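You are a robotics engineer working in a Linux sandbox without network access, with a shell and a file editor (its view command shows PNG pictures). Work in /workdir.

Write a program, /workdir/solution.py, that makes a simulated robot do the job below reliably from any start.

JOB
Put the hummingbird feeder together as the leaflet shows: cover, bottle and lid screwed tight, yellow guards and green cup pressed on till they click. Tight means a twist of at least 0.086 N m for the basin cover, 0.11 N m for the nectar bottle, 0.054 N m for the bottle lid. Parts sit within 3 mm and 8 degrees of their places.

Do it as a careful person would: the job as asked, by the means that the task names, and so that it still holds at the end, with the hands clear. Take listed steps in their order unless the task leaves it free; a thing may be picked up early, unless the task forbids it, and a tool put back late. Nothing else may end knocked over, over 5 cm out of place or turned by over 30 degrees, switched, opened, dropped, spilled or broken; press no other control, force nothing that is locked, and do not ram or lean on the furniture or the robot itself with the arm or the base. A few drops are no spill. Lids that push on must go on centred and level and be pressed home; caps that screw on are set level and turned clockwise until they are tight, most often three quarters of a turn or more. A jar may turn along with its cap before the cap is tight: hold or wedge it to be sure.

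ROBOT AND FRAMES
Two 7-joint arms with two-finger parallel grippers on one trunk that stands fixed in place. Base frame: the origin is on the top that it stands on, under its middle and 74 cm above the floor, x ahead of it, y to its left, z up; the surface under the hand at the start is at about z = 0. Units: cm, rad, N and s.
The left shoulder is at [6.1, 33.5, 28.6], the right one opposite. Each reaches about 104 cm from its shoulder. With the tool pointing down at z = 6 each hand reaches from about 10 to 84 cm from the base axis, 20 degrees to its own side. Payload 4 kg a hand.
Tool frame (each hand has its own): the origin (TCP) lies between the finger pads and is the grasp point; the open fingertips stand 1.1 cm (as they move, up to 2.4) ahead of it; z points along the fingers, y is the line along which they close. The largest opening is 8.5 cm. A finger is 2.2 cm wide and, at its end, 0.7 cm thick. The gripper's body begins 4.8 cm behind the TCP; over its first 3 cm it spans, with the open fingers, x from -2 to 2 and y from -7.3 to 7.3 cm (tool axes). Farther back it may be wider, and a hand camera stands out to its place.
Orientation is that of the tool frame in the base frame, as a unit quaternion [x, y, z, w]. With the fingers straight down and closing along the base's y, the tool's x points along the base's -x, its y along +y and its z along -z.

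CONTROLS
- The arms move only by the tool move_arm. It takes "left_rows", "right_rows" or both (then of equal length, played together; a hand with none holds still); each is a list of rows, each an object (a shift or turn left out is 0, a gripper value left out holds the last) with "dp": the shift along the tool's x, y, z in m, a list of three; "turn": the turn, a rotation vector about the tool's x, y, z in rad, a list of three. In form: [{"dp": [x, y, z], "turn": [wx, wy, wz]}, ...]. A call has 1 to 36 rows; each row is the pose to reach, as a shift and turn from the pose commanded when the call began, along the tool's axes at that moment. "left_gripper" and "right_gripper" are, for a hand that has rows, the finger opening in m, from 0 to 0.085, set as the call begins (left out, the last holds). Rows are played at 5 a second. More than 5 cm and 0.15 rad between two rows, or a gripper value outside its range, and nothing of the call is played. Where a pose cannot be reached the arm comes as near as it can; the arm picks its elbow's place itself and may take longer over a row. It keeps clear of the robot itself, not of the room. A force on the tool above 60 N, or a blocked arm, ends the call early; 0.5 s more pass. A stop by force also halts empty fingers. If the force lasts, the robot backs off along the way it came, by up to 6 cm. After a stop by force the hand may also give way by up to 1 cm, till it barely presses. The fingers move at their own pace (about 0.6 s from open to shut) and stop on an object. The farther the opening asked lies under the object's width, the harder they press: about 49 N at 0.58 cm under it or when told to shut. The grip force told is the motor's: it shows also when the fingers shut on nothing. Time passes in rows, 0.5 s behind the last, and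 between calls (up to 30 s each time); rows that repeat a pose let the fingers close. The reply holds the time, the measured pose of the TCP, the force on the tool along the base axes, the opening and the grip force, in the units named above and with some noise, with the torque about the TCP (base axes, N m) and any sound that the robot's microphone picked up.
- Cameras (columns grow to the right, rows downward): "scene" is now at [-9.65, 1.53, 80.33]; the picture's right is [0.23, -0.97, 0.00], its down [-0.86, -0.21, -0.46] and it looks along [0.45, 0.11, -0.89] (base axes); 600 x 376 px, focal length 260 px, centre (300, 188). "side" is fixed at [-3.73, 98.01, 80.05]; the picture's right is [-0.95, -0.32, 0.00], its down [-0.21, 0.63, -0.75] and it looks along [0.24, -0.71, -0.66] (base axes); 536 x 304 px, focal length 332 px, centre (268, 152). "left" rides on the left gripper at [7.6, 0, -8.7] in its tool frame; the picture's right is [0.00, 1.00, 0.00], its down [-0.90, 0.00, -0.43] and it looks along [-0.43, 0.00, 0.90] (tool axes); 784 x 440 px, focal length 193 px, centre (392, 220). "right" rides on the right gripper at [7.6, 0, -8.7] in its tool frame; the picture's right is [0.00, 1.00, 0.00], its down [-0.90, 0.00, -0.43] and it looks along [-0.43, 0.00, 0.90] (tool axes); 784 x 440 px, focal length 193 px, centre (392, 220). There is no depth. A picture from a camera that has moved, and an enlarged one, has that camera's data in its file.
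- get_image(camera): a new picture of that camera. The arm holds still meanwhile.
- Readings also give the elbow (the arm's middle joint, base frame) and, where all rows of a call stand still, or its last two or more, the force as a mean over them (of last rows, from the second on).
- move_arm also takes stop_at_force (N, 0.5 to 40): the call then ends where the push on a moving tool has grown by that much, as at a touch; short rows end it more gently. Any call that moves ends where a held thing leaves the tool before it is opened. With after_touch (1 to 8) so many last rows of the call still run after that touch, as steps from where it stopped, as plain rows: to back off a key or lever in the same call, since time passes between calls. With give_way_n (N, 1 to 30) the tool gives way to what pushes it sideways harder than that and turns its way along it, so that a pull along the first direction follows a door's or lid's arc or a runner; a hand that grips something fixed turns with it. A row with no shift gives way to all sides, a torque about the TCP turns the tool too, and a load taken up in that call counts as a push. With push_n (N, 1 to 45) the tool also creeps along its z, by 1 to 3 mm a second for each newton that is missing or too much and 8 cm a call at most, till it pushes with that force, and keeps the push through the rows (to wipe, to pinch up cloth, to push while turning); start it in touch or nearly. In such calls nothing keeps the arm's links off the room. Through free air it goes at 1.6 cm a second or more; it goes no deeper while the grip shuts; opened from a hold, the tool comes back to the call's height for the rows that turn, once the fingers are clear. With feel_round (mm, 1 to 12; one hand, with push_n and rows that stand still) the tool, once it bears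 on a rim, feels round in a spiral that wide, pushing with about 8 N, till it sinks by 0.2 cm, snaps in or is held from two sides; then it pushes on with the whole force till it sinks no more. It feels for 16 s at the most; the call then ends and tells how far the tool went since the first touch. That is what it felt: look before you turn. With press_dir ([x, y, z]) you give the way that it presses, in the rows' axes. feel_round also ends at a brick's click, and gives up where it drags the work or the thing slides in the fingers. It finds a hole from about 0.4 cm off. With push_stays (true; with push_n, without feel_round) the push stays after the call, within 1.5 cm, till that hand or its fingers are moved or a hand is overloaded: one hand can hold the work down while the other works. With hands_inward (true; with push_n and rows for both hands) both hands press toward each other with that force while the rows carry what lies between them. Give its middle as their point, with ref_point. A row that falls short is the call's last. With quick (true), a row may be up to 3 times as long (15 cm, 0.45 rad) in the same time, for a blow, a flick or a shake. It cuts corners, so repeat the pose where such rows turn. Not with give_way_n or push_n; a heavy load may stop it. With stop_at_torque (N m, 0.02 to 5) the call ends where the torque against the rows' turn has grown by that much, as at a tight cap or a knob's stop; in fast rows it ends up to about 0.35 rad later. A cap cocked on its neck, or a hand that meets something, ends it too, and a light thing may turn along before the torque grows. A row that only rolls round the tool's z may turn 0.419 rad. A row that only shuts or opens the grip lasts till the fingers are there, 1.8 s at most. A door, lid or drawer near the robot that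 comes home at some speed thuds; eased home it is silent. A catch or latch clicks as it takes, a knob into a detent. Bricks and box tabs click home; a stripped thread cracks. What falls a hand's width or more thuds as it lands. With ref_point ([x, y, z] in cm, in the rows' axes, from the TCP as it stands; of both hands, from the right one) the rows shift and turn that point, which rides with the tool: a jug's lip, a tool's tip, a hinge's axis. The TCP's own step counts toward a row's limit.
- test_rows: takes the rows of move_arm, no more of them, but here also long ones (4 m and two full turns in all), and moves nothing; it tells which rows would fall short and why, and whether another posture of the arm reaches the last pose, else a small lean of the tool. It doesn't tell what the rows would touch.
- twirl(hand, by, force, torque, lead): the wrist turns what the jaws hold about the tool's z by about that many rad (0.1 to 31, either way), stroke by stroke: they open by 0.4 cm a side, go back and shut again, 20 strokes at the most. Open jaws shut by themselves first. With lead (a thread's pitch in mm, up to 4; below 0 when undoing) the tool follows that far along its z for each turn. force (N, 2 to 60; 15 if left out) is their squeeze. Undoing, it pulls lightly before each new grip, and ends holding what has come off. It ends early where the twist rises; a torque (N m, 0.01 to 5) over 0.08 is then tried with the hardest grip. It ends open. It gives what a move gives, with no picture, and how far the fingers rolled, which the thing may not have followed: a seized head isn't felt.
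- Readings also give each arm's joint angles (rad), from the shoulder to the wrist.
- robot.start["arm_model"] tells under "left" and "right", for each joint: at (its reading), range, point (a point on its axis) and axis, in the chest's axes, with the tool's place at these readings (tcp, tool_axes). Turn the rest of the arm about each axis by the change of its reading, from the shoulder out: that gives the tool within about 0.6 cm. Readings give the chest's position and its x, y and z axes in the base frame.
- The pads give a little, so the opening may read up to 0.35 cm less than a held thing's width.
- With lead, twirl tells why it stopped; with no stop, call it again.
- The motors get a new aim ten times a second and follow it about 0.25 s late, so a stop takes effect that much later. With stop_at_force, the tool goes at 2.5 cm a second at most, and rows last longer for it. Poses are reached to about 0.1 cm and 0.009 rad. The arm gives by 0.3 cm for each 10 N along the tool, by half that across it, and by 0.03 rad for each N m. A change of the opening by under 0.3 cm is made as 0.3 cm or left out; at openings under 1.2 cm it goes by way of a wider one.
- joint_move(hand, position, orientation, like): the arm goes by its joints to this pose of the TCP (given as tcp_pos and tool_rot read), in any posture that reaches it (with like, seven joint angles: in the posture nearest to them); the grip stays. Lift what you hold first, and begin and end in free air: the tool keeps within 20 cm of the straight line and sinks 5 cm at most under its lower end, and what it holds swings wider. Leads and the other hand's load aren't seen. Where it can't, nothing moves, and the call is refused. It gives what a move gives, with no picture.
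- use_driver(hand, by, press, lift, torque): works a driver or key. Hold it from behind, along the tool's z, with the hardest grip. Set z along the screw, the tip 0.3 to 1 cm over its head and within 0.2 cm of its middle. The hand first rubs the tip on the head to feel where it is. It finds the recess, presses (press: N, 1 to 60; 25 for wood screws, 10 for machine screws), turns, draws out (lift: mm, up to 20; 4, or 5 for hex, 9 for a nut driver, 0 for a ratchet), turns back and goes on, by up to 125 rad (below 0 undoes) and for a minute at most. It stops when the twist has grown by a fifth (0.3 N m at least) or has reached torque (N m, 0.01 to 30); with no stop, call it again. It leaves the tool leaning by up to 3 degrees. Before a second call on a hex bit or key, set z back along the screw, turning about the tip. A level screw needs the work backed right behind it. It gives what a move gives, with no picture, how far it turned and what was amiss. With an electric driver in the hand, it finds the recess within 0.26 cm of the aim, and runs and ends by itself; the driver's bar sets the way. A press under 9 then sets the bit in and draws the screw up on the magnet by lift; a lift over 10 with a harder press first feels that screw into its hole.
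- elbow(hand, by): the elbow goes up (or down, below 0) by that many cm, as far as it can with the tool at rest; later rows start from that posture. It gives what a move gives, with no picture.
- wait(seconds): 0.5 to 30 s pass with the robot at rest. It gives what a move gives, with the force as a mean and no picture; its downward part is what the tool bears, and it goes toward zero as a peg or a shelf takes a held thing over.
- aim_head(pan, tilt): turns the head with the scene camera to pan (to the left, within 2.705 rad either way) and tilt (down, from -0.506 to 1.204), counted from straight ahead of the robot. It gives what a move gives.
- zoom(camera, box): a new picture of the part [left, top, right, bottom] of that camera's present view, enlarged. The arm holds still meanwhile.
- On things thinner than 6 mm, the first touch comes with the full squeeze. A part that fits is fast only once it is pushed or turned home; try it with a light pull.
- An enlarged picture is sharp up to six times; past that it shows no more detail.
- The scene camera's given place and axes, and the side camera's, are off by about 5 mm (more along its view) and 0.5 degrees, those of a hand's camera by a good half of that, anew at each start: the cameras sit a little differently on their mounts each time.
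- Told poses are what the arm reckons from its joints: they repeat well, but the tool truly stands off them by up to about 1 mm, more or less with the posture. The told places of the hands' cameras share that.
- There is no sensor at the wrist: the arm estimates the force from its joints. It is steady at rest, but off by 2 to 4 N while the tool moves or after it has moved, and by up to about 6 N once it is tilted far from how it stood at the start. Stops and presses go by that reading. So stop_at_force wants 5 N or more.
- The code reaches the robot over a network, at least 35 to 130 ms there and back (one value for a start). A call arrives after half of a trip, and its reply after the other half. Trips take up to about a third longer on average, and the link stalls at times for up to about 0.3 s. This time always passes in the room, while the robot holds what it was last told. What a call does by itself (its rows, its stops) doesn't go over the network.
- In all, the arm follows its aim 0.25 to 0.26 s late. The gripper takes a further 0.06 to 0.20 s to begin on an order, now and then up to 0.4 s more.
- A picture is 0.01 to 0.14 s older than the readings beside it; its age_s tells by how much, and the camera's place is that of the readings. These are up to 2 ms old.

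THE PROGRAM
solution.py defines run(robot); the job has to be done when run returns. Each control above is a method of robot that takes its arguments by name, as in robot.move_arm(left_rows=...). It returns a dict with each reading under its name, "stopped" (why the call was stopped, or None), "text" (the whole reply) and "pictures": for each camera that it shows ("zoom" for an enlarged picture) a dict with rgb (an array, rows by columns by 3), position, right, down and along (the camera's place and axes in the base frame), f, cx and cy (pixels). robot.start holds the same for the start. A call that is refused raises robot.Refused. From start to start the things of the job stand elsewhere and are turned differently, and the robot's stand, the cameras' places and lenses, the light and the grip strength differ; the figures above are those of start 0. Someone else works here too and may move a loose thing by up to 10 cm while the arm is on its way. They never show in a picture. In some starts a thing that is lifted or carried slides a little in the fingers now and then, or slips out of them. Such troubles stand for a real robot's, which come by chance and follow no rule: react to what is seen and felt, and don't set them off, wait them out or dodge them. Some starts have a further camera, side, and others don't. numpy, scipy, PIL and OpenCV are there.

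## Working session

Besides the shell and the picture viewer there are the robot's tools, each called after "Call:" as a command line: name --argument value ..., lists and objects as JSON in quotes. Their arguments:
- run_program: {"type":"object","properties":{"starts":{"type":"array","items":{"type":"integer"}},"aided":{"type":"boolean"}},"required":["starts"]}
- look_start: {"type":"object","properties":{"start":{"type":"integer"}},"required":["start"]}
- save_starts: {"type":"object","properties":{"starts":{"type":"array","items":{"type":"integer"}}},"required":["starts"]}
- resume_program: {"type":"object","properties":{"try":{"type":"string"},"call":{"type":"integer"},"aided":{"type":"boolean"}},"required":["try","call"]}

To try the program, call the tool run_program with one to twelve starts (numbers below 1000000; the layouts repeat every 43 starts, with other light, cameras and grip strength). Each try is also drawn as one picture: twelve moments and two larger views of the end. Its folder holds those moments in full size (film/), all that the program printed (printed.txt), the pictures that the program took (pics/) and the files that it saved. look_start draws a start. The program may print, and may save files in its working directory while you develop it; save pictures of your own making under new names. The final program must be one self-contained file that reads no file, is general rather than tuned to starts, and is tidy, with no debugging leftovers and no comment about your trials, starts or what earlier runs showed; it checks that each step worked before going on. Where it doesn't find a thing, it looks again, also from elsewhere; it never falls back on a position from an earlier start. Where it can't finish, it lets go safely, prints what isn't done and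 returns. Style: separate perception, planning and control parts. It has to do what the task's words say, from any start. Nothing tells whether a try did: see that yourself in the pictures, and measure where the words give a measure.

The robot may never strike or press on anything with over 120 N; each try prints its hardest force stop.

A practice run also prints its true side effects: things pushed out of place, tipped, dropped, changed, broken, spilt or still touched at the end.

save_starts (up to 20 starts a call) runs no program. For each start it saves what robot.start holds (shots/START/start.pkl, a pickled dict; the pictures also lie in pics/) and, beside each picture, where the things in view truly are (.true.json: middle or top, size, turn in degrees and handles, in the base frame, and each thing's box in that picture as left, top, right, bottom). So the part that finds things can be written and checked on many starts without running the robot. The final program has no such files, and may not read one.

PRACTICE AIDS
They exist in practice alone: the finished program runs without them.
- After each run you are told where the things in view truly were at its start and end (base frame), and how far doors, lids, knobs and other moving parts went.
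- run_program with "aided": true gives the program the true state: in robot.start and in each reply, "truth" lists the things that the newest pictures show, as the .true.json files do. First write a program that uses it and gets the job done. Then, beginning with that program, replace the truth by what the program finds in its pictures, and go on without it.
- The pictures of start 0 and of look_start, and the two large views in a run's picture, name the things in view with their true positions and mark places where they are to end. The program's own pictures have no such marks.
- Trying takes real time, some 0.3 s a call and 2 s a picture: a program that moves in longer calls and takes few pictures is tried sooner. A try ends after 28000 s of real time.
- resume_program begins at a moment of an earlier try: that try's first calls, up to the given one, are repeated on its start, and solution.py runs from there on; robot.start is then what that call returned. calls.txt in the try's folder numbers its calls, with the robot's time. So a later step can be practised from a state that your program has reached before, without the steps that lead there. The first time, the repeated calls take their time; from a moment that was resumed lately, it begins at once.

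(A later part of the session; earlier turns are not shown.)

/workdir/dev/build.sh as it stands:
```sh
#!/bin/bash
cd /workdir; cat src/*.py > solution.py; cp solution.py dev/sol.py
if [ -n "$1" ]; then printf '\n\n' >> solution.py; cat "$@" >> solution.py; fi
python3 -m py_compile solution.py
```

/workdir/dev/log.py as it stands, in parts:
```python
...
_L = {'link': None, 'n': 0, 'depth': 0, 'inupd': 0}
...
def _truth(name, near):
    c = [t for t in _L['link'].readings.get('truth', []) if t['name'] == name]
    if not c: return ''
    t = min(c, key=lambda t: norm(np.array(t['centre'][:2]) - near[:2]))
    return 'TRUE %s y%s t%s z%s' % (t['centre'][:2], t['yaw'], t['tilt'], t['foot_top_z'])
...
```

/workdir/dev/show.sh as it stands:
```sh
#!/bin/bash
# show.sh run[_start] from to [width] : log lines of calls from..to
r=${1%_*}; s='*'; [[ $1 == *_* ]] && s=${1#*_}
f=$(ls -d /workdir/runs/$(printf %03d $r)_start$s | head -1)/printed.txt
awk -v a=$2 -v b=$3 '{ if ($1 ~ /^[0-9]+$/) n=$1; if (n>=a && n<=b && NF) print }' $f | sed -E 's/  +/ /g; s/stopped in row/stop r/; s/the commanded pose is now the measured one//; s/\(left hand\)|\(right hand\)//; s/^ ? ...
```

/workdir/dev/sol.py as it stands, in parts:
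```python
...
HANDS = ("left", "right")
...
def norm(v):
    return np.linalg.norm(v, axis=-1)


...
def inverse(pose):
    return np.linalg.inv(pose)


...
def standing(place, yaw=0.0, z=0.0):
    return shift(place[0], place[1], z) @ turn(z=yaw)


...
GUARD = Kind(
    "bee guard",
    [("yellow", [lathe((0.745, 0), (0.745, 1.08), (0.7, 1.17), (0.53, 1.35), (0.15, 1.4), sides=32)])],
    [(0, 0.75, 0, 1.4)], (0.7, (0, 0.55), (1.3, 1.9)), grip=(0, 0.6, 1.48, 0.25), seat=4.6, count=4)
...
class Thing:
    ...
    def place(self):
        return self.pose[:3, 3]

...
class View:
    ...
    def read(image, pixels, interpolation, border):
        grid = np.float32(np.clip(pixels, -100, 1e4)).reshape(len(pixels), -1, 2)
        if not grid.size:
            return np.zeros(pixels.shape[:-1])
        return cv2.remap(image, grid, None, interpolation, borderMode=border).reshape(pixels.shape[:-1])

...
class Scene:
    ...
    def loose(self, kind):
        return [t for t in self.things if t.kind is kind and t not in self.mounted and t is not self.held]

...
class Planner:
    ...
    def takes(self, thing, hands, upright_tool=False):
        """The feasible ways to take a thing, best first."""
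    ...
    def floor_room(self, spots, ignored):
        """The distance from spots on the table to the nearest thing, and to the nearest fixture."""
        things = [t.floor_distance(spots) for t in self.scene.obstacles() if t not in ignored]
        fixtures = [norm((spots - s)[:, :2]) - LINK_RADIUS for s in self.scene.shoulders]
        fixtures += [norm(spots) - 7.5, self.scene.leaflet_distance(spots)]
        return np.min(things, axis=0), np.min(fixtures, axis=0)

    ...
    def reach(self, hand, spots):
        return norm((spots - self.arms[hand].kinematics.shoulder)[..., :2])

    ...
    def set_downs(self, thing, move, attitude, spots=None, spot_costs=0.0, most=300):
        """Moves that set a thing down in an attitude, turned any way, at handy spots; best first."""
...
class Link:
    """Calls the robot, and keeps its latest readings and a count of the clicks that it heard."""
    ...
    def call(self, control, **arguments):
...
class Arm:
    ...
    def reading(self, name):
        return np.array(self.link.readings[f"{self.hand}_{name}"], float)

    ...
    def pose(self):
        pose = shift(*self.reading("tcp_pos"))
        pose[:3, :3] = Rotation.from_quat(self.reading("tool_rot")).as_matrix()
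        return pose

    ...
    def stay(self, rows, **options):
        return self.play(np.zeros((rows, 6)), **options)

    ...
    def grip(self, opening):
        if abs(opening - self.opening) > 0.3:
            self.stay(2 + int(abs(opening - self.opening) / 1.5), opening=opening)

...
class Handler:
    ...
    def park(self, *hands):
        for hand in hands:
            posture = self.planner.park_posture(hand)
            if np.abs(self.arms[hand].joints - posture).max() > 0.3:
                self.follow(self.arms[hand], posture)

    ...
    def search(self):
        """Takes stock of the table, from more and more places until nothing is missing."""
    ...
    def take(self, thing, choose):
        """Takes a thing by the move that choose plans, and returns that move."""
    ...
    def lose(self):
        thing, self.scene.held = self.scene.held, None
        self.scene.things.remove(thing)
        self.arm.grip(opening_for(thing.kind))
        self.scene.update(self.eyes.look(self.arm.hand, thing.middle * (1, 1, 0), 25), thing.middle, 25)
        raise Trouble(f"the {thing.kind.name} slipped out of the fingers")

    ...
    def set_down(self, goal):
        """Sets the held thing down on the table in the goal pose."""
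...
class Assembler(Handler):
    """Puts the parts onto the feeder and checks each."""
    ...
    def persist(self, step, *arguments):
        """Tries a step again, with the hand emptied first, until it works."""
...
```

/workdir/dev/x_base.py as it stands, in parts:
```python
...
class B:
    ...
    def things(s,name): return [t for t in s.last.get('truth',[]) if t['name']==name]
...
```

```bash
cd /workdir && dev/show.sh 54_5 38 47 200; echo; dev/show.sh 54_1 268 282 200 | cut -c1-190; echo; dev/show.sh 54_34 108 120 190;  echo; dev/show.sh 54_34 178 198 190
```

```text
38 . l J [42.85,14.09,7.51] F [-0.4,1.6,1.4] Tz -0.08 w 0.69 g 50.0 
38 > sight_feeder
39 < track_feeder True basin [34.38 20.99] z0.00 y0 t0.0 s1.80 TRUE [34.4,21.0] y149.0 t0 z[0.0,3.4] best 0.95 
39 < fit_held ring [34.44 14.11] z4.90 y-30 t0.1 s0.62 TRUE [34.5,14.1] y109.0 t0 z[4.9,5.9] in tool [ 0.02 -8.4 2.63] was [-0.03 -8.4 2.6 ] rot [-0.2 -0.08 0.18] 
39 < fit_held ring [34.45 13.82] z4.93 y-29 t2.0 s0.66 TRUE [34.5,14.1] y109.0 t0 z[4.9,5.9] in tool [-0.26 -8.4 2.61] was [-0.03 -8.4 2.6 ] rot [ 0.29 1.92 -0.91] 
39 < line_up P([42.78 20.97 2.63] y90) 
39 > insert P([42.78 20.97 2.63] y90)
40 . l 3r [42.76,21.03,7.62] F [0.0,0.2,-1.4] Tz 0.07 w 0.69 g 49.6 
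41 . l 2r [42.81,21.03,6.43] F [0.1,-0.2,0.4] Tz 0.02 w 0.69 g 49.9 
42 . l 5r [42.8,20.9,6.48] F [-0.5,-0.3,0.9] Tz 0.05 w 0.69 g 50.2 
43 . l 5r [42.76,21.0,6.41] F [-0.5,0.4,1.5] Tz -0.09 w 0.69 g 50.3 
44 . l 11r {saf: 6} [42.75,21.04,4.24] F [-3.4,1.0,2.0] Tz 0.05 w 0.69 g 49.7 
45 . l 2r {gripper: 0.0155} [42.74,21.04,4.25] F [-3.9,0.9,1.6] Tz 0.05 w 1.59 g 0.1 
46 . l 4r [42.71,21.0,8.71] F [-0.5,-0.5,-0.6] Tz -0.12 w 1.59 g 0.1 
46 > inspect ring [34.35 21.11] z1.60 y-30 t0.0 s1.71 TRUE [34.4,21.1] y109.0 t0 z[1.6,2.6]
47 < track_feeder True basin [34.44 21.05] z0.00 y0 t0.0 s1.80 TRUE [34.4,21.0] y149.0 t0 z[0.0,3.4] best 0.80 
47 !! TROUBLE inspect the perch ring doesnt sit in its place
47 > mount perch ring
47 > search

268 . r 1r [34.0,14.93,8.7] F [0.5,-0.2,-1.1] Tz -0.05 w 2.28 g 0.0 
269 . r 9r {saf: 12} [33.93,15.06,4.39] F [-0.6,-0.3,1.1] Tz 0.04 w 2.28 g 0.0 
270 . r 5r {saf: 10} [34.0,14.97,2.64] F [-0.8,0.2,0.3] Tz 0.1 w 2.28 g 0.0 
271 . r 6r {gripper: 0.0058} [34.01,14.97,2.63] F [-0.8,0.1,0.2] Tz 0.09 w 1.49 g 31.6 
272 . r 6r [33.99,15.04,8.26] F [-1.1,0.2,0.1] Tz -0.08 w 0.59 g 0.1 stop r 6 : the held thing left the tool; 
272 > lose
273 . r 3r {gripper: 0.0233} [33.99,15.04,8.22] F [-0.6,-0.2,0.1] Tz -0.08 w 2.28 g 0.1 
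274 < update 
 lid [31.41 0.53] z0.00 y0 t0.0 s1.70 TRUE [31.4,0.6] y-135.0 t0 z[0.0,2.4]
 block [43.09 15.99] z0.00 y96 t0.0 s1.73 TRUE [43.1,15.9] y-85.0 t0 z[0.0,1.3]
 ring [43.11 15.96] z1.30 y0 t0.0 s1.39 TRUE [43.1,15.9] y-85.0 t0 z[1.3,1.7]
 guard [16.81 15.74] z0.00 y0 t0.0 s0.90 TRUE [17.0,15.7] y-97.0 t0 z[0.0,1.4] missing [bee guard] 
274 !! TROUBLE lose the bee guard slipped out of the fingers
274 > mount bee guard
274 > fetch guard [16.81 15.74] z0.00 y0 t0.0 s0.90 TRUE [17.0,15.7] y-97.0 t0 z[0.0,1.4]
274 < next_move Move(right c0.1 lean0 goal None) 
275 . r J [16.81,15.73,8.75] F [0.5,0.4,0.7] Tz 0.08 w 2.28 g 0.1 
275 > confirm guard [16.81 15.74] z0.00 y0 t0.0 s0.90 TRUE [17.0,15.7] y-97.0 t0 z[0.0,1.4]
276 < update 
 guard [16.99 15.75] z0.00 y0 t0.0 s0.90 TRUE [17.0,15.7] y-97.0 t0 z[0.0,1.4] missing [bee guard] 
276 < next_move Move(right c0.0 lean0 goal None) 
276 > close_on guard [16.99 15.75] z0.00 y0 t0.0 s0.90 TRUE [17.0,15.7] y-97.0 t0 z[0.0,1.4] P([0. 0. 2.69] y-75)
277 . r 1r [17.03,15.74,8.58] F [-0.2,-0.1,0.6] Tz 0.05 w 2.28 g 0.0 
278 . r 9r {saf: 12} [16.96,15.79,4.35] F [-0.7,-0.3,1.0] Tz 0.03 w 2.28 g 0.1 
279 . r 5r {saf: 10} [16.98,15.75,2.68] F [-0.2,0.1,0.3] Tz 0.12 w 2.28 g 0.0 
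280 . r 6r {gripper: 0.0058} [16.98,15.74,2.68] F [-0.2,0.2,0.5] Tz 0.11 w 1.49 g 29.5 
281 . r 6r [16.99,15.69,8.77] F [-0.5,-0.4,0.3] Tz 0.0 w 1.49 g 28.5 
281 > line_up
282 . r J [43.53,-21.19,12.56] F [0.4,0.1,0.3] Tz -0.02 w 1.49 g 28.8 

108 . l 1r [33.59,15.06,8.5] F [0.5,2.4,-0.4] Tz -0.03 w 3.6 g 0.0 
109 . l 9r {saf: 12} [33.5,15.0,4.07] F [-0.9,2.8,-0.9] Tz -0.01 w 3.6 g 0.0 
110 . l 4r {saf: 10} [33.62,14.98,2.44] F [-0.8,1.7,-1.2] Tz 0.08 w 3.6 g 0.2 
111 . l 6r {gripper: 0.0182} [33.67,15.0,2.47] F [-1.2,1.9,-1.1] Tz 0.08 w 2.67 g 46.3 
112 . l 6r [33.61,14.96,8.48] F [-0.9,1.4,-3.0] Tz -0.02 w 1.55 g 0.0 stop r 6 : the held thing left the tool; 
112 > lose
113 . l 3r {gripper: 0.0357} [33.59,14.97,8.45] F [-1.2,1.2,-2.9] Tz -0.03 w 3.6 g 0.0 
114 < update 
 lid [45.81 14.02] z0.00 y0 t0.0 s1.80 TRUE [45.7,14.0] y-42.0 t0 z[0.0,2.4]
 block [40.32 1.9 ] z0.00 y59 t0.0 s1.33 TRUE [40.3,2.0] y-121.0 t0 z[0.0,1.3]
 guard [38.6 11.45] z0.00 y0 t0.0 s1.80 TRUE [38.6,11.5] y59.0 t0 z[0.0,1.4]
 guard [35.49 7.37] z0.00 y0 t0.0 s1.80 TRUE [35.5,7.5] y19.0 t0 z[0.0,1.4]
 guard [25.4 3.22] z0.00 y0 t0.0 s1.80 TRUE [25.5,3.4] y83.0 t0 z[0.0,1.4]
 flower [33.6 14.69] z0.00 y20 t0.0 s1.00 TRUE [33.6,14.7] y-100.0 t0 z[0.0,0.8]
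 flower [31.51 2.31] z0.00 y5 t0.0 s1.38 TRUE [31.5,2.4] y65.0 t0 z[0.0,0.8] missing [] 
114 !! TROUBLE lose the port flower slipped out of the fingers
114 > mount port flower
114 > fetch flower [33.6 14.69] z0.00 y20 t0.0 s1.00 TRUE [33.6,14.7] y-100.0 t0 z[0.0,0.8]
114 < next_move Move(left c0.2 lean0 goal None) 
115 . l 1r [33.61,14.65,8.5] F [-1.6,1.0,-1.3] Tz -0.09 w 3.6 g 0.0 
115 > confirm flower [33.6 14.69] z0.00 y20 t0.0 s1.00 TRUE [33.6,14.7] y-100.0 t0 z[0.0,0.8]
116 < update 
 flower [33.58 14.67] z0.00 y20 t0.0 s1.00 TRUE [33.6,14.7] y-100.0 t0 z[0.0,0.8]
 guard [38.59 11.42] z0.00 y0 t0.0 s1.80 TRUE [38.6,11.5] y59.0 t0 z[0.0,1.4]
 guard [35.5 7.37] z0.00 y0 t0.0 s1.80 TRUE [35.5,7.5] y19.0 t0 z[0.0,1.4] missing [] 
116 < next_move Move(left c0.2 lean0 goal None) 
116 > close_on flower [33.58 14.67] z0.00 y20 t0.0 s1.00 TRUE [33.6,14.7] y-100.0 t0 z[0.0,0.8] P([0. 0. 2.48] y-60)
117 . l 1r [33.63,14.66,8.51] F [-1.2,0.9,-1.1] Tz -0.08 w 3.6 g 0.0 
118 . l 9r {saf: 12} [33.51,14.69,4.05] F [0.0,0.7,-0.7] Tz 0.09 w 3.6 g 0.0 
119 . l 4r {saf: 10} [33.58,14.69,2.51] F [0.3,2.8,-0.4] Tz 0.07 w 3.6 g 0.0 
120 . l 6r {gripper: 0.0182} [33.56,14.68,2.51] F [0.0,2.9,-0.2] Tz 0.02 w 2.67 g 46.2 

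178 . l 5r {saf: 10} [38.52,11.48,2.66] F [-2.0,2.3,-1.6] Tz -0.05 w 2.35 g 0.1 
179 . l 6r {gripper: 0.0058} [38.52,11.48,2.68] F [-1.8,2.2,-1.1] Tz -0.04 w 1.48 g 40.5 
180 . l 6r [38.49,11.42,8.74] F [-1.6,1.2,-2.2] Tz -0.15 w 1.48 g 40.0 
180 > line_up
181 . l J [35.66,50.53,9.61] F [-0.1,0.4,-0.2] Tz -0.11 w 1.15 g 23.3 
181 > sight_feeder
182 < track_feeder True cover [41.64 51.34] z2.58 y8 t0.0 s1.80 TRUE [41.6,51.3] y97.0 t0 z[2.6,5.5] best 0.76 
182 < fit_held guard [35.71 50.54] z6.93 y127 t0.3 s0.00 in tool [0.05 0. 2.68] was [0.05 0. 2.68] rot [-0. -0. 0.] 
182 < fit_held guard [35.71 50.54] z6.93 y127 t0.3 s0.00 in tool [0.05 0. 2.68] was [0.05 0. 2.68] rot [-0. -0. 0.] 
182 !! TROUBLE sight_feeder the bee guard isnt where it was between the fingers
182 > put_away
182 > set_down P([28. 60. 0.] y-60)
183 . l J [28.12,60.02,7.71] F [0.5,1.1,-2.1] Tz -0.01 w 1.12 g 23.8 
183 > lose
184 . l 2r {gripper: 0.0233} [28.13,60.02,7.71] F [0.4,0.9,-1.9] Tz -0.02 w 2.33 g 0.1 
185 < update [] missing [bee guard] 
185 !! TROUBLE lose the bee guard slipped out of the fingers
185 > mount bee guard
185 > fetch guard [35.38 7.43] z0.00 y0 t0.0 s1.80 TRUE [48.9,8.0] y19.0 t0 z[0.0,1.4]
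185 < next_move Move(left c0.8 lean0 goal None) 
186 . l J [28.03,60.09,10.8] F [0.4,1.9,-1.5] Tz -0.08 w 2.33 g 0.1 
187 . l J [35.37,7.43,8.71] F [-0.9,2.3,-0.3] Tz 0.11 w 2.33 g 0.0 
187 > confirm guard [35.38 7.43] z0.00 y0 t0.0 s1.80 TRUE [48.9,8.0] y19.0 t0 z[0.0,1.4]
188 < update 
 block [40.28 1.93] z0.00 y59 t0.0 s1.33 TRUE [40.3,2.0] y-121.0 t0 z[0.0,1.3]
 guard [35.45 7.42] z0.00 y0 t0.0 s1.80 TRUE [35.5,7.5] y19.0 t0 z[0.0,1.4] missing [bee guard] 
188 < next_move Move(left c0.1 lean0 goal None) 
188 > close_on guard [35.45 7.42] z0.00 y0 t0.0 s1.80 TRUE [35.5,7.5] y19.0 t0 z[0.0,1.4] P([0. 0. 2.69] y-45)
189 . l 1r [35.42,7.43,8.71] F [-1.1,2.6,-0.4] Tz 0.07 w 2.33 g 0.1 
190 . l 9r {saf: 12} [35.47,7.4,4.21] F [1.7,1.5,-0.7] Tz 0.0 w 2.33 g 0.1 
191 . l 4r {saf: 10} [35.52,7.42,2.77] F [-0.1,2.5,-1.4] Tz -0.01 w 2.33 g 0.0 
192 . l 6r {gripper: 0.0058} [35.52,7.42,2.77] F [0.0,2.4,-1.3] Tz -0.01 w 1.48 g 32.1 
193 . l 5r [35.43,7.42,8.72] F [0.8,1.9,-3.1] Tz -0.15 w 0.68 g 0.1 stop r 5 : the held thing left the tool; 
193 > lose
194 . l 3r {gripper: 0.0233} [35.45,7.41,8.72] F [0.6,2.1,-3.0] Tz -0.15 w 2.35 g 0.0 
195 < update 
 lid [45.71 14.01] z0.00 y0 t0.0 s1.80 TRUE [45.7,14.0] y-42.0 t0 z[0.0,2.4]
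 block [40.33 1.84] z0.00 y59 t0.0 s1.33 TRUE [40.3,2.0] y-121.0 t0 z[0.0,1.3]
 guard [48.92 8.08] z0.00 y0 t0.0 s1.80 TRUE [48.9,8.0] y19.0 t0 z[0.0,1.4]
 guard [25.31 3.3 ] z0.00 y0 t0.0 s1.80 TRUE [25.5,3.4] y83.0 t0 z[0.0,1.4]
 ring [40.3 1.88] z1.30 y0 t0.0 s0.82 TRUE [40.3,2.0] y-121.0 t0 z[1.3,1.7]
 guard [30.54 10.56] z0.00 y0 t0.0 s0.85 TRUE [31.0,10.8] y73.0 t180 z[0.0,1.4] missing [bee guard] 
195 !! TROUBLE lose the bee guard slipped out of the fingers
195 > mount bee guard
195 > fetch guard [30.54 10.56] z0.00 y0 t0.0 s0.85 TRUE [31.0,10.8] y73.0 t180 z[0.0,1.4]
195 < next_move Move(left c0.2 lean0 goal None) 
196 . l J [30.53,10.52,8.67] F [1.4,0.9,-0.4] Tz -0.13 w 2.35 g 0.0 
196 > confirm guard [30.54 10.56] z0.00 y0 t0.0 s0.85 TRUE [31.0,10.8] y73.0 t180 z[0.0,1.4]
197 < update 
 guard [30.82 10.87] z0.00 y0 t0.0 s0.85 TRUE [31.0,10.8] y73.0 t180 z[0.0,1.4] missing [bee guard] 
197 < next_move Move(left c0.2 lean0 goal None) 
197 > close_on guard [30.82 10.87] z0.00 y0 t0.0 s0.85 TRUE [31.0,10.8] y73.0 t180 z[0.0,1.4] P([0. 0. 2.69] y-45)
198 . l 1r [30.81,10.91,8.65] F [-0.7,1.9,-1.9] Tz -0.05 w 2.35 g 0.0 
```

```bash
cd /workdir && cat > dev/e_slip.py <<'E'
def _run(robot):
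    A = Assembler(Link(robot)); A.persist(A.begin); sc = A.scene
    under = [0.9]
    def squeeze(kind): A.arm.stay(6, opening=kind.grip[2] - under[0])
    A.squeeze = squeeze
    def check_hold():
        t = sc.held
        if t:
            t.pose = A.arm.pose @ inverse(A.grasp)
            if A.arm.reading('grasp_force') < 1.0 or A.arm.opening < A.width - 0.2: A.lose()
    A.check_hold = check_hold
    def tru(kind): return [(t['centre'][:2], t['tilt'], t['foot_top_z']) for t in A.link.readings.get('truth', []) if t['name'] == kind.name]
    rng = np.random.default_rng(1); n = 0
    for cyc in range(44):
        kind = GUARD
        c = [t for t in sc.loose(kind)]
        if not c or cyc % 8 == 7:
            A.search = A.search
            A.park(*HANDS); A.link.call('get_image', camera='scene'); T = tru(kind)
            sc.things = [t for t in sc.things if t.kind is not kind] + [Thing(kind, standing(p)) for p, tilt, z in T if z[0] < 0.3]
            c = sc.loose(kind)
            if not c: break
        thing = c[cyc % len(c)]; under[0] = (0.1, 0.1, 0.04, 0.9)[cyc % 4] if 0 else (0.12, 0.06)[cyc % 2]
        try:
            p0 = thing.place.copy()
            move = A.take(thing, lambda: next(iter(A.planner.takes(thing, HANDS, True)), None))
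            g = A.arm.reading('grasp_force'); w = A.arm.opening
            spots = A.planner.spots(12); spots = spots[(A.planner.floor_room(spots, [thing])[0] > 5) & (A.planner.floor_room(spots, [thing])[1] > 10) & (abs(norm(spots - p0) - 30) < 5) & (abs(A.planner.reach(move.hand, spots) - 45) < 12)]
            goal = A.planner.set_downs(thing, move, np.eye(4), spots[rng.choice(len(spots), 3)])[0].goal
            A.set_down(goal)
            print('CYC', cyc, _L['n'], 'under', under[0], 'g', g, 'w', w, 'ok', _truth(kind.name, thing.middle), flush=True)
        except (Trouble, IndexError, ValueError) as e:
            print('CYC', cyc, _L['n'], 'under', under[0], 'EVENT', e, 'at', A.arm.pose[:3, 3], 'w', A.arm.opening, tru(kind), flush=True)
            if sc.held:
                sc.things.remove(sc.held); sc.held = None; A.arm.grip(3)
E
dev/build.sh dev/log.py dev/e_slip.py; dev/show.sh 54_1 300 330 260 | grep -E "survey|fetch" | head -4 | cut -c1-400
```

```text
323 < survey None lid[31. 1.]1.2 bott[ 26. -15.]1.5 moat[52. -3.]1.6 bloc[43. 15.]1.6 ring[43. 15.]1.3 guar[37. 25.]1.8 missing [] (6.8s cpu)
323 > fetch guard [36.99 24.85] z0.00 y0 t0.0 s1.76 TRUE [45.8,-14.5] y61.0 t0 z[4.6,6.0]
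```

Call:
run_program --starts '[34,1]' --aided true

```text
start 34: the program ran to its end; ended at 900 s after 585 calls; force stops 0; side effects: none; picture: runs/055_start34/film.png
truly, at the start (base frame, cm): feeder basin middle [40.6, 51.3, 1.7], turned -106.0 degrees; perch ring middle [55.7, 30.6, 0.5], turned -63.0 degrees; port flower middle [33.6, 15.1, 0.4], turned -101.0 degrees; port flower middle [33.0, 27.5, 0.4], turned -64.0 degrees; port flower middle [0.5, -9.8, 0.4], turned -176.0 degrees; port flower middle [31.5, 2.4, 0.4], turned 65.0 degrees; seal ring middle [40.3, 2.0, 1.5], turned -121.0 degrees; basin cover middle [65.7, 58.2, 1.5], turned 110.0 degrees; bee guard middle [25.5, 3.4, 0.7], turned 83.0 degrees; bee guard middle [48.9, 8.0, 0.7], turned 19.0 degrees; bee guard middle [38.6, 11.5, 0.7], turned 59.0 degrees; bee guard middle [35.5, 7.5, 0.7], turned 19.0 degrees; nectar bottle middle [5.3, 12.7, 2.6], turned -144.0 degrees; bottle lid middle [45.7, 14.0, 1.2], turned -42.0 degrees; ant moat middle [20.9, -3.0, 2.4], turned 132.0 degrees; drying block middle [40.3, 2.0, 0.7], turned -121.0 degrees
truly, at the end (base frame, cm): feeder basin middle [40.6, 51.3, 1.7], turned -106.0 degrees; perch ring middle [55.7, 30.6, 0.5], turned -63.0 degrees; port flower middle [33.6, 15.1, 0.4], turned -101.0 degrees; port flower middle [33.0, 27.5, 0.4], turned -64.0 degrees; port flower middle [0.5, -9.8, 0.4], turned -176.0 degrees; port flower middle [31.5, 2.4, 0.4], turned 65.0 degrees; seal ring middle [40.3, 2.0, 1.5], turned -121.0 degrees; basin cover middle [65.7, 58.2, 1.5], turned 110.0 degrees; bee guard middle [17.8, 14.2, 0.7], turned 45.0 degrees; bee guard middle [36.0, -9.9, 0.7], turned -168.0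 degrees; nectar bottle middle [5.3, 12.7, 2.6], turned -144.0 degrees; bottle lid middle [45.7, 14.0, 1.2], turned -42.0 degrees; ant moat middle [20.9, -3.0, 2.4], turned 132.0 degrees; drying block middle [40.3, 2.0, 0.7], turned -121.0 degrees; leaflet middle [70.4, 11.4, 13.3], turned -136.0 degrees
00 TRUE [36.0, -9.9] y-168.0 t0 z[0.0, 1.4]
        guard [17.47 14.53] z0.00 y0 t0.0 s0.91 TRUE [17.8, 14.2] y45.0 t90 z[-0.2, 1.6] missing ['bee guard'] 
 585  899.5    !! TROUBLE lose the bee guard slipped out of the fingers
CYC 43 585 under 0.06 EVENT the bee guard slipped out of the fingers at [35.97 -9.97  8.72] w 2.35 [([17.8, 14.2], 90, [-0.2, 1.6]), ([36.0, -9.9], 0, [0.0, 1.4])]
                                                                                                                                                                                                                                                                                                                                                                                                                                                                                                                                                                                                                                                                                                                                                                                                                                                                                                                                                                                                                                                                                                                                                                                                                                                                                                                                                                                                                                                                                                                                                            
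TROUBLES ['84 the bee guard slipped out of the fingers', '107 the bee guard slipped out of the fingers', '114 the right arm has no clear way', '127 the bee guard slipped out of the fingers', '150 the bee guard slipped out of the fingers', '237 the bee guard slipped out of the fingers', '260 the bee guard slipped out of the fingers', '283 the bee guard slipped out of the fingers', '306 the bee guard slipped out of the fingers', '331 the bee guard slipped out of the fingers', '354 the bee guard slipped out of the fingers', '378 the bee guard slipped out of the fingers']
END calls 585 t 899.5 mounted 0

start 1: the program ran to its end; ended at 862 s after 551 calls; force stops 0; side effects: none; picture: runs/055_start1/film.png
truly, at the start (base frame, cm): feeder basin middle [18.5, 26.9, 1.7], turned -90.0 degrees; perch ring middle [30.0, 46.5, 0.5], turned 177.0 degrees; port flower middle [15.8, -11.4, 0.4], turned 163.0 degrees; port flower middle [34.7, 31.3, 0.4], turned 170.0 degrees; port flower middle [29.4, 20.1, 0.4], turned -73.0 degrees; port flower middle [35.6, 20.8, 0.4], turned -107.0 degrees; seal ring middle [43.1, 15.9, 1.5], turned -85.0 degrees; basin cover middle [20.5, 72.0, 1.5], turned 7.0 degrees; bee guard middle [17.0, 15.7, 0.7], turned -97.0 degrees; bee guard middle [34.7, -24.5, 0.7], turned -31.0 degrees; bee guard middle [34.1, 15.0, 0.7], turned 42.0 degrees; bee guard middle [35.5, -15.6, 0.7], turned 68.0 degrees; nectar bottle middle [25.9, -15.4, 2.6], turned 157.0 degrees; bottle lid middle [31.4, 0.6, 1.2], turned -135.0 degrees; ant moat middle [52.3, -3.9, 2.4], turned -120.0 degrees; leaflet middle [55.2, 50.6, 13.3], turned -98.0 degrees
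truly, at the end (base frame, cm): 
r': 0.0233} [18.43, -0.13, 3.4] F [-2.0, 1.7, -1.2] Tz 0.12 w 2.38 g 0.1 q3,7 -0.014 -0.963 
 550  861.9     . l 6r  [18.49, -0.11, 10.35] F [-1.3, 1.8, -0.9] Tz -0.16 w 2.38 g 0.1 q3,7 -0.021 -0.956 
 550  861.9   > confirm guard [18.  0.] z0.00 y0 t0.0 s1.00 
 551  861.9    < update 
        guard [18.47 -0.18] z0.00 y0 t0.0 s1.00  missing ['bee guard'] 
CYC 43 551 under 0.06 g 1.5 w 1.49 ok 
                                                                                                                                                                                                                                                                                                                                                                                                                                                                                                                                                                                                                                                                                                                                                                                                                                                                                                                                                                                                                                                                                                                                                                                                                                                                                                                                                                                                                                                                                                                                                            
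TROUBLES ['50 the bee guard slipped out of the fingers', '106 the bee guard slipped out of the fingers', '159 the bee guard slipped out of the fingers', '298 the bee guard slipped out of the fingers', '306 the fingers missed the bee guard', '317 the bee guard slipped out of the fingers', '326 the bee guard slipped out of the fingers', '381 something is in the way of the bee guard', '394 the bee guard slipped out of the fingers', '420 the bee guard slipped out of the fingers', '461 the bee guard slipped out of the fingers', '470 the fingers missed the bee guard']
END calls 551 t 861.9 mounted 0
```

```bash
cd /workdir && for s in 34 1; do echo == $s; python3 - <<E
import re
L=open('runs/055_start$s/printed.txt').read().split('\n')
g=None;last=[]
for i,l in enumerate(L):
    m=re.search(r"'gripper': 0.01[34]\d*\}.* w ([\d.]+) g ([\d.]+)",l)
    if m: g=(m.group(1),m.group(2)); last=[]
    elif g and re.search(r' \. [lr] ',l):
        m=re.search(r'\. [lr] (\S+).* w ([\d.]+) g ([\d.]+)',l); last.append('%s:%s/%s%s'%(*m.groups(),'!' if 'left the tool' in l else ''))
    if l.startswith('CYC'):
        a=l.split(); print(a[1],a[2],a[4],g,' '.join(last[:4]), 'ok '+re.sub(r'.*TRUE.*? t',' t',l)[-18:] if ' ok ' in l else 'EV '+re.sub(r'[\[\](),]','',l.split('EVENT')[1]).replace('the bee guard slipped out of the fingers','slip')[:95]); g=None
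E
done | cut -c1-200
```

```text
== 34
0 43 0.12 ('1.48', '2.6') 5r:1.48/2.7 J:1.48/2.4 1r:1.48/2.1 11r:1.48/2.3 ok  t0 z[0.0, 1.4]
1 59 0.06 ('1.48', '2.0') 6r:1.48/1.9 J:1.48/2.4 1r:1.48/1.7 11r:1.48/1.8 ok  t0 z[0.0, 1.4]
2 75 0.12 ('1.48', '2.0') 5r:1.48/2.2 J:1.48/2.3 1r:1.48/2.6 11r:1.48/3.4 ok  t0 z[0.0, 1.4]
3 84 0.06 ('1.48', '0.6') 6r:1.48/0.2 2r:2.35/0.1 EV  slip at 25.54  3.43  8.76 w 2.35 28.2 12.5 167 -0.2 1.7 16.0 12.1 0 0.0 1.4 44.1 -12.0 0 0.0 1
4 98 0.12 ('1.48', '3.6') 5r:1.48/3.9 J:1.48/3.8 1r:1.48/3.1 11r:1.48/3.1 ok  t0 z[0.0, 1.4]
5 107 0.06 ('1.45', '0.3') 5r:1.45/0.6 2r:2.35/0.1 EV  slip at  44.04 -11.99   8.67 w 2.35 
6 114 0.12 ('1.48', '4.6') 6r:1.48/4.1 EV  the right arm has no clear way at 27.86 12.36  8.71 w 1.48 28.0 12.5 180 6.0 7.5
7 127 0.06 ('1.48', '0.3') 5r:1.48/0.8 2r:2.35/0.0 EV  slip at 25.12 12.98  8.72 w 2.35 41.9 17.1 90 -0.1 1.6 36.1 -9.9 0 0.0 1.4 44.2 -12.2 0 0.0 1.
8 141 0.12 ('1.48', '4.1') 5r:1.48/4.1 J:1.48/4.1 1r:1.48/3.7 11r:1.45/46.4 ok  t0 z[0.0, 1.4]
9 150 0.06 ('1.48', '0.3') 5r:1.48/0.8 2r:2.35/0.1 EV  slip at  37.91 -18.02   8.61 w 2.35 20.0 14.0 0 0.0 1.4 44.2 -12.2 0 0.0 1.4 38.0 -18.0 0 0.0 
10 164 0.12 ('1.48', '3.7') 5r:1.48/3.8 J:1.48/3.7 1r:1.48/3.6 11r:1.48/3.3 ok  t0 z[0.0, 1.4]
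11 178 0.06 ('1.48', '1.6') 5r:1.48/1.6 J:1.48/1.7 1r:1.48/1.6 11r:1.48/2.6 ok  t0 z[0.0, 1.4]
12 193 0.12 ('1.48', '16.1') 5r:1.48/15.5 J:1.48/15.9 J:1.48/16.5 1r:1.48/16.1 ok  t0 z[0.0, 1.4]
13 207 0.06 ('1.48', '3.0') 5r:1.48/3.5 J:1.48/3.1 1r:1.48/3.4 11r:1.48/2.7 ok  t0 z[0.0, 1.4]
14 221 0.12 ('1.45', '2.3') 6r:1.45/2.4 J:1.45/2.0 1r:1.45/2.4 11r:1.45/2.6 ok  t0 z[0.0, 1.4]
15 237 0.06 ('1.48', '0.1') 6r:1.45/0.1 2r:2.35/0.2 EV  slip at  40.1  -15.92   8.77 w 2.35 26.2 14.1 0 0.0 1.4 40.2 -15.9 0 0.0 1.4
16 251 0.12 ('1.45', '3.1') 5r:1.45/2.6 J:1.45/2.6 1r:1.45/2.9 11r:1.45/2.8 ok  t0 z[0.0, 1.4]
17 260 0.06 ('1.45', '0.2') 5r:1.45/0.8 2r:2.33/0.0 EV  slip at   8.07 -18.04   8.67 w 2.33 24.0 20.1 0 0.0 1.4 26.2 14.1 0 0.0 1.4 11.5 -16.1 0 0.0 1
18 274 0.12 ('1.48', '5.2') 5r:1.48/4.6 J:1.48/5.0 1r:1.48/5.7 11r:1.48/5.2 ok  t0 z[0.0, 1.4]
19 283 0.06 ('1.48', '0.8') 5r:1.48/0.9 2r:2.35/0.0 EV  slip at  36.32 -10.12   8.72 w 2.35 42.5 17.7 90 -0.2 1.6 36.0 -10.6 0 0.0 1.4
20 297 0.12 ('1.48', '3.8') 5r:1.48/4.4 J:1.48/3.8 1r:1.48/3.5 11r:1.48/46.6 ok  t0 z[0.0, 1.4]
21 306 0.06 ('1.48', '1.0') 5r:1.48/0.5 2r:2.35/0.1 EV  slip at  10.07 -18.11   8.7  w 2.35 24.0 20.1 0 0.0 1.4 26.2 14.1 0 0.0 1.4 8.9 -18.1 0 0.0 1.
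22 320 0.12 ('1.48', '3.4') 5r:1.48/3.1 J:1.48/2.6 1r:1.48/3.3 11r:1.48/3.2 ok  t0 z[0.0, 1.4]
23 331 0.06 ('1.48', '0.8') 6r:1.48/0.4 2r:2.35/0.1 EV  slip at  34.39 -14.28   8.74 w 2.35 34.4 -14.3 0 0.0 1.4
24 345 0.12 ('1.45', '2.3') 5r:1.45/3.4 J:1.45/2.8 1r:1.45/2.9 11r:1.45/3.7 ok  t0 z[0.0, 1.4]
25 354 0.06 ('1.45', '1.0') 5r:1.45/0.2 2r:2.33/0.0 EV  slip at   8.01 -17.89   8.68 w 2.33 8.5 -20.4 174 -0.1 1.5
26 368 0.12 ('1.48', '4.2') 6r:1.48/4.4 J:1.48/4.5 1r:1.48/4.3 11r:1.48/4.5 ok  t180 z[0.0, 1.4]
27 378 0.06 ('1.45', '0.1') 6r:1.45/0.1 2r:2.33/0.0 EV  slip at 26.13 14.08  8.72 w 2.33 42.5 17.7 90 -0.2 1.6 24.0 20.1 0 0.0 1.4 25.8 8.4 0 0.0 1.4 
28 392 0.12 ('1.48', '4.2') 5r:1.48/4.7 J:1.48/4.5 1r:1.48/5.0 11r:1.48/4.4 ok  t0 z[0.0, 1.4]
29 406 0.06 ('1.48', '1.5') 5r:1.48/1.4 J:1.48/1.6 1r:1.48/1.3 11r:1.48/2.4 ok  t0 z[0.0, 1.4]
30 421 0.12 ('1.45', '3.1') 5r:1.45/2.9 J:1.45/3.4 J:1.45/2.3 1r:1.45/2.7 ok  t90 z[-0.2, 1.6]
31 433 0.06 ('1.75', '20.3') 5r:1.45/0.1! 2r:2.33/0.1 EV  slip at  40.06 -14.03   8.72 w 2.33 45.9 -15.8 90 -0.2 1.6 32.2 -5.9 180 0.0 1.4
32 447 0.12 ('1.4', '2.8') 5r:1.4/2.5 J:1.4/2.6 1r:1.4/3.1 11r:1.4/2.7 ok  t90 z[-0.2, 1.6]
33 461 0.06 ('1.48', '3.3') 5r:1.48/3.3 J:1.48/2.8 1r:1.48/3.1 11r:1.48/4.0 ok  t180 z[0.0, 1.4]
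34 475 0.12 ('1.4', '1.0') 6r:1.4/1.4 J:1.4/2.1 1r:1.4/1.1 11r:1.4/1.7 ok  t90 z[-0.2, 1.6]
35 490 0.06 ('1.48', '1.3') 5r:1.48/1.1 J:1.48/1.1 1r:1.48/1.0 11r:1.48/0.9 ok  t0 z[0.0, 1.4]
36 504 0.12 ('1.45', '2.0') 5r:1.45/2.3 J:1.45/2.8 1r:1.45/2.2 11r:1.45/2.6 ok  t90 z[-0.2, 1.6]
37 505 0.06 None 5r:1.45/2.3 J:1.45/2.8 1r:1.45/2.2 11r:1.45/2.6 EV  the left arm has no clear way at 42.71 32.88 76.08 w 2.27 17.8 14.2 90 -0.2 1.6 24.1 20.1 0 0.
38 520 0.12 ('1.48', '2.5') 6r:1.48/2.3 J:1.48/3.0 1r:1.48/3.1 11r:1.48/1.8 ok  t0 z[0.0, 1.4]
39 532 0.06 ('1.48', '1.3') 5r:1.48/1.4 J:1.48/0.7 2r:2.35/0.0 EV  slip at 41.97 -7.97  7.68 w 2.35 17.8 14.2 90 -0.2 1.6 24.1 20.1 0 0.0 1.4 41.9 -7.6 0 0.0 1.4
40 546 0.12 ('1.45', '2.8') 5r:1.45/2.6 J:1.45/3.3 1r:1.45/2.8 11r:1.45/3.0 ok  t0 z[0.0, 1.4]
41 561 0.06 ('1.48', '1.8') 5r:1.48/2.0 J:1.48/1.5 1r:1.48/2.8 11r:1.48/1.9 ok  t0 z[0.0, 1.4]
42 576 0.12 ('1.48', '5.6') 5r:1.48/4.8 J:1.48/4.7 1r:1.48/4.5 11r:1.48/4.7 ok  t0 z[0.0, 1.4]
43 585 0.06 ('1.48', '0.9') 5r:1.48/0.7 2r:2.35/0.0 EV  slip at 35.97 -9.97  8.72 w 2.35 17.8 14.2 90 -0.2 1.6 36.0 -9.9 0 0.0 1.4
== 1
0 40 0.12 ('1.49', '3.9') 6r:1.49/3.5 J:1.49/3.4 1r:1.49/3.9 11r:1.49/3.8 ok  t0 z[0.0, 1.4]
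1 50 0.06 ('1.49', '0.7') 5r:1.49/1.0 J:1.49/0.7 2r:2.38/0.1 EV  slip at 34.07 14.    7.74 w 2.38 17.0 15.7 0 0.0 1.4 34.7 -24.5 0 0.0 1.4 46.0 -11.9 0 0.0 1.4
2 64 0.12 ('1.49', '3.5') 6r:1.49/3.8 J:1.49/3.2 1r:1.49/4.3 11r:1.49/18.2 ok  t0 z[0.0, 1.4]
3 79 0.06 ('1.49', '2.5') 5r:1.49/2.2 J:1.49/1.8 J:1.49/1.9 1r:1.49/1.8 ok  t0 z[0.0, 1.4]
4 79 0.12 None 5r:1.49/2.2 J:1.49/1.8 J:1.49/1.9 1r:1.49/1.8 EV  the right arm has no clear way at  0.03 17.96  9.55 w 2.41 34.7 -24.5 0 0.0 1.4 0.0 18.0 0 0.0
5 79 0.06 None 5r:1.49/2.2 J:1.49/1.8 J:1.49/1.9 1r:1.49/1.8 EV  the right arm has no clear way at  0.03 17.96  9.55 w 2.41 34.7 -24.5 0 0.0 1.4 0.0 18.0 0 0.0
6 94 0.12 ('1.49', '2.3') 5r:1.49/2.9 J:1.49/1.9 J:1.49/2.2 1r:1.49/2.4 ok  t0 z[0.0, 1.4]
7 106 0.06 ('1.45', '1.2') 5r:1.45/0.6 2r:2.31/0.1 EV  slip at  34.68 -24.48   8.71 w 2.31 49.9 -26.5 0 0.0 1.4 34.8 -24.3 0 0.0 1.4 0.0 18.0 0 0.0 1
8 120 0.12 ('1.49', '4.6') 5r:1.49/4.3 J:1.49/4.6 1r:1.49/4.0 11r:1.49/4.5 ok  t0 z[0.0, 1.4]
9 135 0.06 ('1.49', '1.2') 5r:1.49/1.0 J:1.49/1.2 1r:1.49/1.3 11r:1.49/2.0 ok  t0 z[0.0, 1.4]
10 149 0.12 ('1.49', '18.4') 6r:1.49/18.3 J:1.49/18.7 1r:1.49/18.4 11r:1.49/18.5 ok  t0 z[0.0, 1.4]
11 159 0.06 ('1.49', '1.4') 6r:1.49/0.8 2r:2.38/0.1 EV  slip at -0.03 17.96  8.71 w 2.38 32.0 -7.9 0 0.0 1.4 42.1 1.7 0 0.0 1.4 3.8 19.9 87 -0.3 1.8
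12 174 0.12 ('1.49', '18.9') 6r:1.49/18.8 J:1.49/18.5 1r:1.49/19.0 11r:1.49/18.7 ok  t0 z[0.0, 1.4]
13 188 0.06 ('1.49', '1.5') 5r:1.49/1.6 J:1.49/1.6 1r:1.49/1.8 11r:1.49/2.1 ok  t0 z[0.0, 1.4]
14 202 0.12 ('1.49', '38.3') 5r:1.49/38.8 J:1.49/38.8 1r:1.49/39.1 11r:1.49/39.1 ok  t0 z[0.0, 1.4]
15 218 0.06 ('1.49', '2.5') 5r:1.49/2.6 J:1.49/3.1 1r:1.49/2.4 11r:1.49/2.7 ok  t0 z[0.0, 1.4]
16 232 0.12 ('1.49', '4.3') 5r:1.49/4.2 J:1.49/4.8 1r:1.49/5.0 11r:1.49/37.9 ok  t0 z[0.0, 1.4]
17 246 0.06 ('1.45', '2.0') 5r:1.45/2.9 J:1.45/2.7 1r:1.45/2.5 11r:1.45/2.4 ok  t0 z[0.0, 1.4]
18 260 0.12 ('1.49', '3.5') 5r:1.49/3.5 J:1.49/2.9 1r:1.49/3.0 11r:1.49/3.0 ok  t0 z[0.0, 1.4]
19 275 0.06 ('1.52', '2.6') 6r:1.52/2.7 J:1.52/3.1 J:1.52/2.9 1r:1.52/2.9 ok  t90 z[-0.2, 1.6]
20 289 0.12 ('1.49', '5.0') 5r:1.49/4.7 J:1.49/4.4 1r:1.49/4.7 11r:1.49/38.4 ok  t0 z[0.0, 1.4]
21 298 0.06 ('1.49', '0.1') 6r:1.49/0.6 2r:2.38/0.0 EV  slip at 20.1   6.07  8.76 w 2.38 44.1 3.9 0 0.0 1.4 18.3 -1.1 90 -0.2 1.6 30.0 10.0 90 -0.2 1.
22 306 0.12 ('1.85', '22.2') 2r:2.31/0.1 3r:2.31/0.0 EV  the fingers missed the bee guard at 29.96 10.08  8.7  w 2.31 44.1 3.9 0 0.0 1.4 18.3 -1.1 90 -
23 317 0.06 ('1.39', '0.0') 5r:1.39/0.0 2r:2.31/0.1 EV  slip at 30.07  9.8   8.71 w 2.31 38.1 -8.0 0 0.0 1.4 18.3 -1.1 90 -0.2 1.6 30.0 9.9 90 -0.2 1.
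24 326 0.12 ('1.39', '0.1') 6r:1.39/0.1 2r:2.31/0.0 EV  slip at 18.28 -1.19  8.72 w 2.31 44.1 3.9 0 0.0 1.4 18.3 -1.2 90 -0.2 1.6 30.0 9.9 90 -0.2 1.6
25 340 0.06 ('1.49', '1.9') 6r:1.49/1.4 J:1.49/1.8 1r:1.49/2.3 11r:1.49/1.5 ok  t0 z[0.0, 1.4]
26 354 0.12 ('1.49', '3.3') 6r:1.49/2.5 J:1.49/2.5 1r:1.49/2.4 11r:1.45/2.0 ok  t90 z[-0.2, 1.6]
27 368 0.06 ('1.75', '17.7') 5r:1.75/17.4 J:1.75/18.2 1r:1.75/17.4 11r:1.75/17.4 ok  t90 z[-0.2, 1.6]
28 381 0.12 ('1.49', '3.3') 5r:1.49/3.3 J:1.49/4.2 1r:1.49/3.6 11r:1.49/3.4 EV  something is in the way of the bee guard at 39.9  -7.84  7.73 w 1.49 38.0 -8.0 0 0.0 1.4 40.0 
29 394 0.06 ('1.49', '0.0') 5r:1.49/0.6 2r:2.38/0.0 EV  slip at 37.95 -8.07  8.67 w 2.38 33.7 -4.4 178 0.0 1.4 40.9 -8.6 180 0.0 1.4 46.3 6.2 90 -0.2 
30 408 0.12 ('1.49', '2.9') 6r:1.49/3.0 J:1.49/3.5 1r:1.49/2.7 11r:1.49/38.7 ok  t180 z[0.0, 1.4]
31 420 0.06 ('1.49', '0.3') 5r:1.49/1.0 J:1.49/0.6 2r:2.28/0.1 EV  slip at  40.04 -14.11   7.71 w 2.28 33.8 -4.4 180 0.0 1.4 37.1 -19.9 89 -0.3 1.8 46.3 6.2 90 -
32 434 0.12 ('1.49', '2.4') 6r:1.49/2.0 J:1.49/2.0 1r:1.49/2.4 11r:1.45/2.2 ok  t180 z[0.0, 1.4]
33 450 0.06 ('1.55', '2.6') 6r:1.55/2.4 J:1.55/2.0 J:1.55/2.5 1r:1.55/2.9 ok  t90 z[-0.3, 1.8]
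34 450 0.12 None 6r:1.55/2.4 J:1.55/2.0 J:1.55/2.5 1r:1.55/2.9 EV  the left arm has no clear way at   8.05 -17.98   9.42 w 2.38 7.9 -18.1 90 -0.3 1.8
35 461 0.06 ('1.82', '17.1') 5r:1.82/17.6 J:1.45/0.0! 2r:2.38/0.1 EV  slip at  44.81 -12.23   8.35 w 2.38 7.9 -18.1 90 -0.3 1.8 51.4 -16.1 178 0.0 1.4
36 470 0.12 ('1.85', '22.1') 2r:2.31/0.1 3r:2.31/0.1 EV  the fingers missed the bee guard at   7.83 -18.18   8.74 w 2.31 7.9 -18.1 90 -0.3 1.8
37 480 0.06 ('1.45', '0.3') 5r:1.45/0.4 2r:2.38/0.0 EV  slip at 46.14  6.27  8.68 w 2.38 11.7 16.2 180 0.0 1.4 48.7 13.6 89 -0.2 1.7
38 495 0.12 ('1.49', '18.3') 5r:1.49/18.6 J:1.49/18.9 1r:1.49/19.0 11r:1.49/18.5 ok  t180 z[0.0, 1.4]
39 506 0.06 ('1.45', '0.0') 5r:1.45/0.1 2r:2.38/0.1 EV  slip at 22.3   1.77  8.72 w 2.38 
40 520 0.12 ('1.45', '3.8') 5r:1.45/2.4 J:1.45/2.4 1r:1.45/2.6 11r:1.45/3.4 ok 2 g 2.4 w 1.45 ok 
41 535 0.06 ('1.72', '18.0') 5r:1.72/17.0 J:1.72/17.2 1r:1.72/17.3 11r:1.72/17.1 ok  g 17.0 w 1.72 ok 
42 536 0.12 None 5r:1.72/17.0 J:1.72/17.2 1r:1.72/17.3 11r:1.72/17.1 EV  the left arm has no clear way at 42.65 32.87 76.09 w 2.31 
43 551 0.06 ('1.49', '2.4') 6r:1.49/1.5 J:1.49/1.8 J:1.49/2.5 1r:1.49/1.7 ok 6 g 1.5 w 1.49 ok 
```

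```bash
cd /workdir && for s in 34 1; do grep -E "1[01]r \{'stop_at_force': 8" runs/055_start$s/printed.txt | sed -E 's/^ *([0-9]+).*\[[-0-9.]+, [-0-9.]+, ([0-9.]+)\] F.* g ([0-9.]+).*/\1:\2\/\3/' | tr '\n' ' '; echo; grep fit_held runs/055_start$s/printed.txt | awk 'NR%2==1' | sed -E 's/^ *([0-9]+).* z([0-9.]+) y.*TRUE.* z\[([-0-9.]+),.*/\1:\2|\3/; s/^ *([0-9]+) .*fit_held.*/\1:-/' | tr '\n' ' '; echo; done
```

```text
40:2.72/2.3 56:2.56/1.8 72:2.59/3.4 95:2.71/3.1 138:2.72/46.4 161:2.69/3.3 175:2.59/2.6 190:2.98/16.1 204:2.65/2.7 218:2.58/2.6 248:2.69/2.8 271:2.95/5.2 294:2.7/46.6 317:2.87/3.2 342:2.7/3.7 365:2.65/4.5 389:2.7/4.4 403:2.62/2.4 418:2.69/2.2 444:2.67/2.7 458:2.68/4.0 472:2.54/1.7 487:2.63/0.9 501:2.71/2.6 517:2.73/1.8 543:2.66/3.0 558:2.7/1.9 573:2.82/4.7 
38:5.02|5.1 54:5.00|5.0 70:4.97|5.0 93:5.03|5.0 136:4.97|5.0 159:5.01|5.0 173:4.97|5.0 188:4.95|4.7 202:4.94|5.0 216:5.04|5.0 246:4.99|5.0 269:4.95|5.0 292:4.99|5.1 315:5.00|5.0 340:4.99|5.0 363:5.04|5.0 387:5.03|5.0 401:4.94|5.0 416:4.93|4.7 442:5.05|4.8 456:5.01|5.0 470:4.97|4.8 485:5.00|5.0 499:5.00|4.8 515:5.03|5.0 541:5.00|5.0 556:5.04|5.0 571:4.93|4.9 
37:2.62/3.8 61:2.62/18.2 76:2.61/2.5 91:2.85/1.9 117:2.89/4.5 132:2.55/2.0 146:2.86/18.5 171:2.74/18.7 185:2.65/2.1 199:2.72/39.1 215:2.91/2.7 229:2.72/37.9 243:2.61/2.4 257:2.67/3.0 272:2.41/0.1 286:2.68/38.4 337:2.82/1.5 351:2.6/2.0 365:2.94/17.4 379:3.75/3.4 405:2.55/38.7 431:2.59/2.2 447:2.41/0.1 492:2.84/18.5 517:2.64/3.4 531:2.68/17.1 548:3.29/2.4 
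35:5.07|5.0 59:4.99|5.0 74:4.94|5.0 89:4.99|5.0 115:5.03|5.0 130:4.99|5.0 144:4.99|5.0 169:4.95|5.0 183:5.00|5.0 197:5.04|5.1 213:4.99|5.0 227:4.97|5.0 241:4.99|5.0 255:4.96|5.0 270:4.97|4.8 284:5.01|5.0 335:4.95|5.0 349:4.97|4.7 363:5.02|4.8 377:5.00|5.0 403:4.99|5.0 429:4.99|5.0 445:4.99|4.7 490:4.98|4.9 515:5.04|5.0 529:- 546:4.98|4.9 
```

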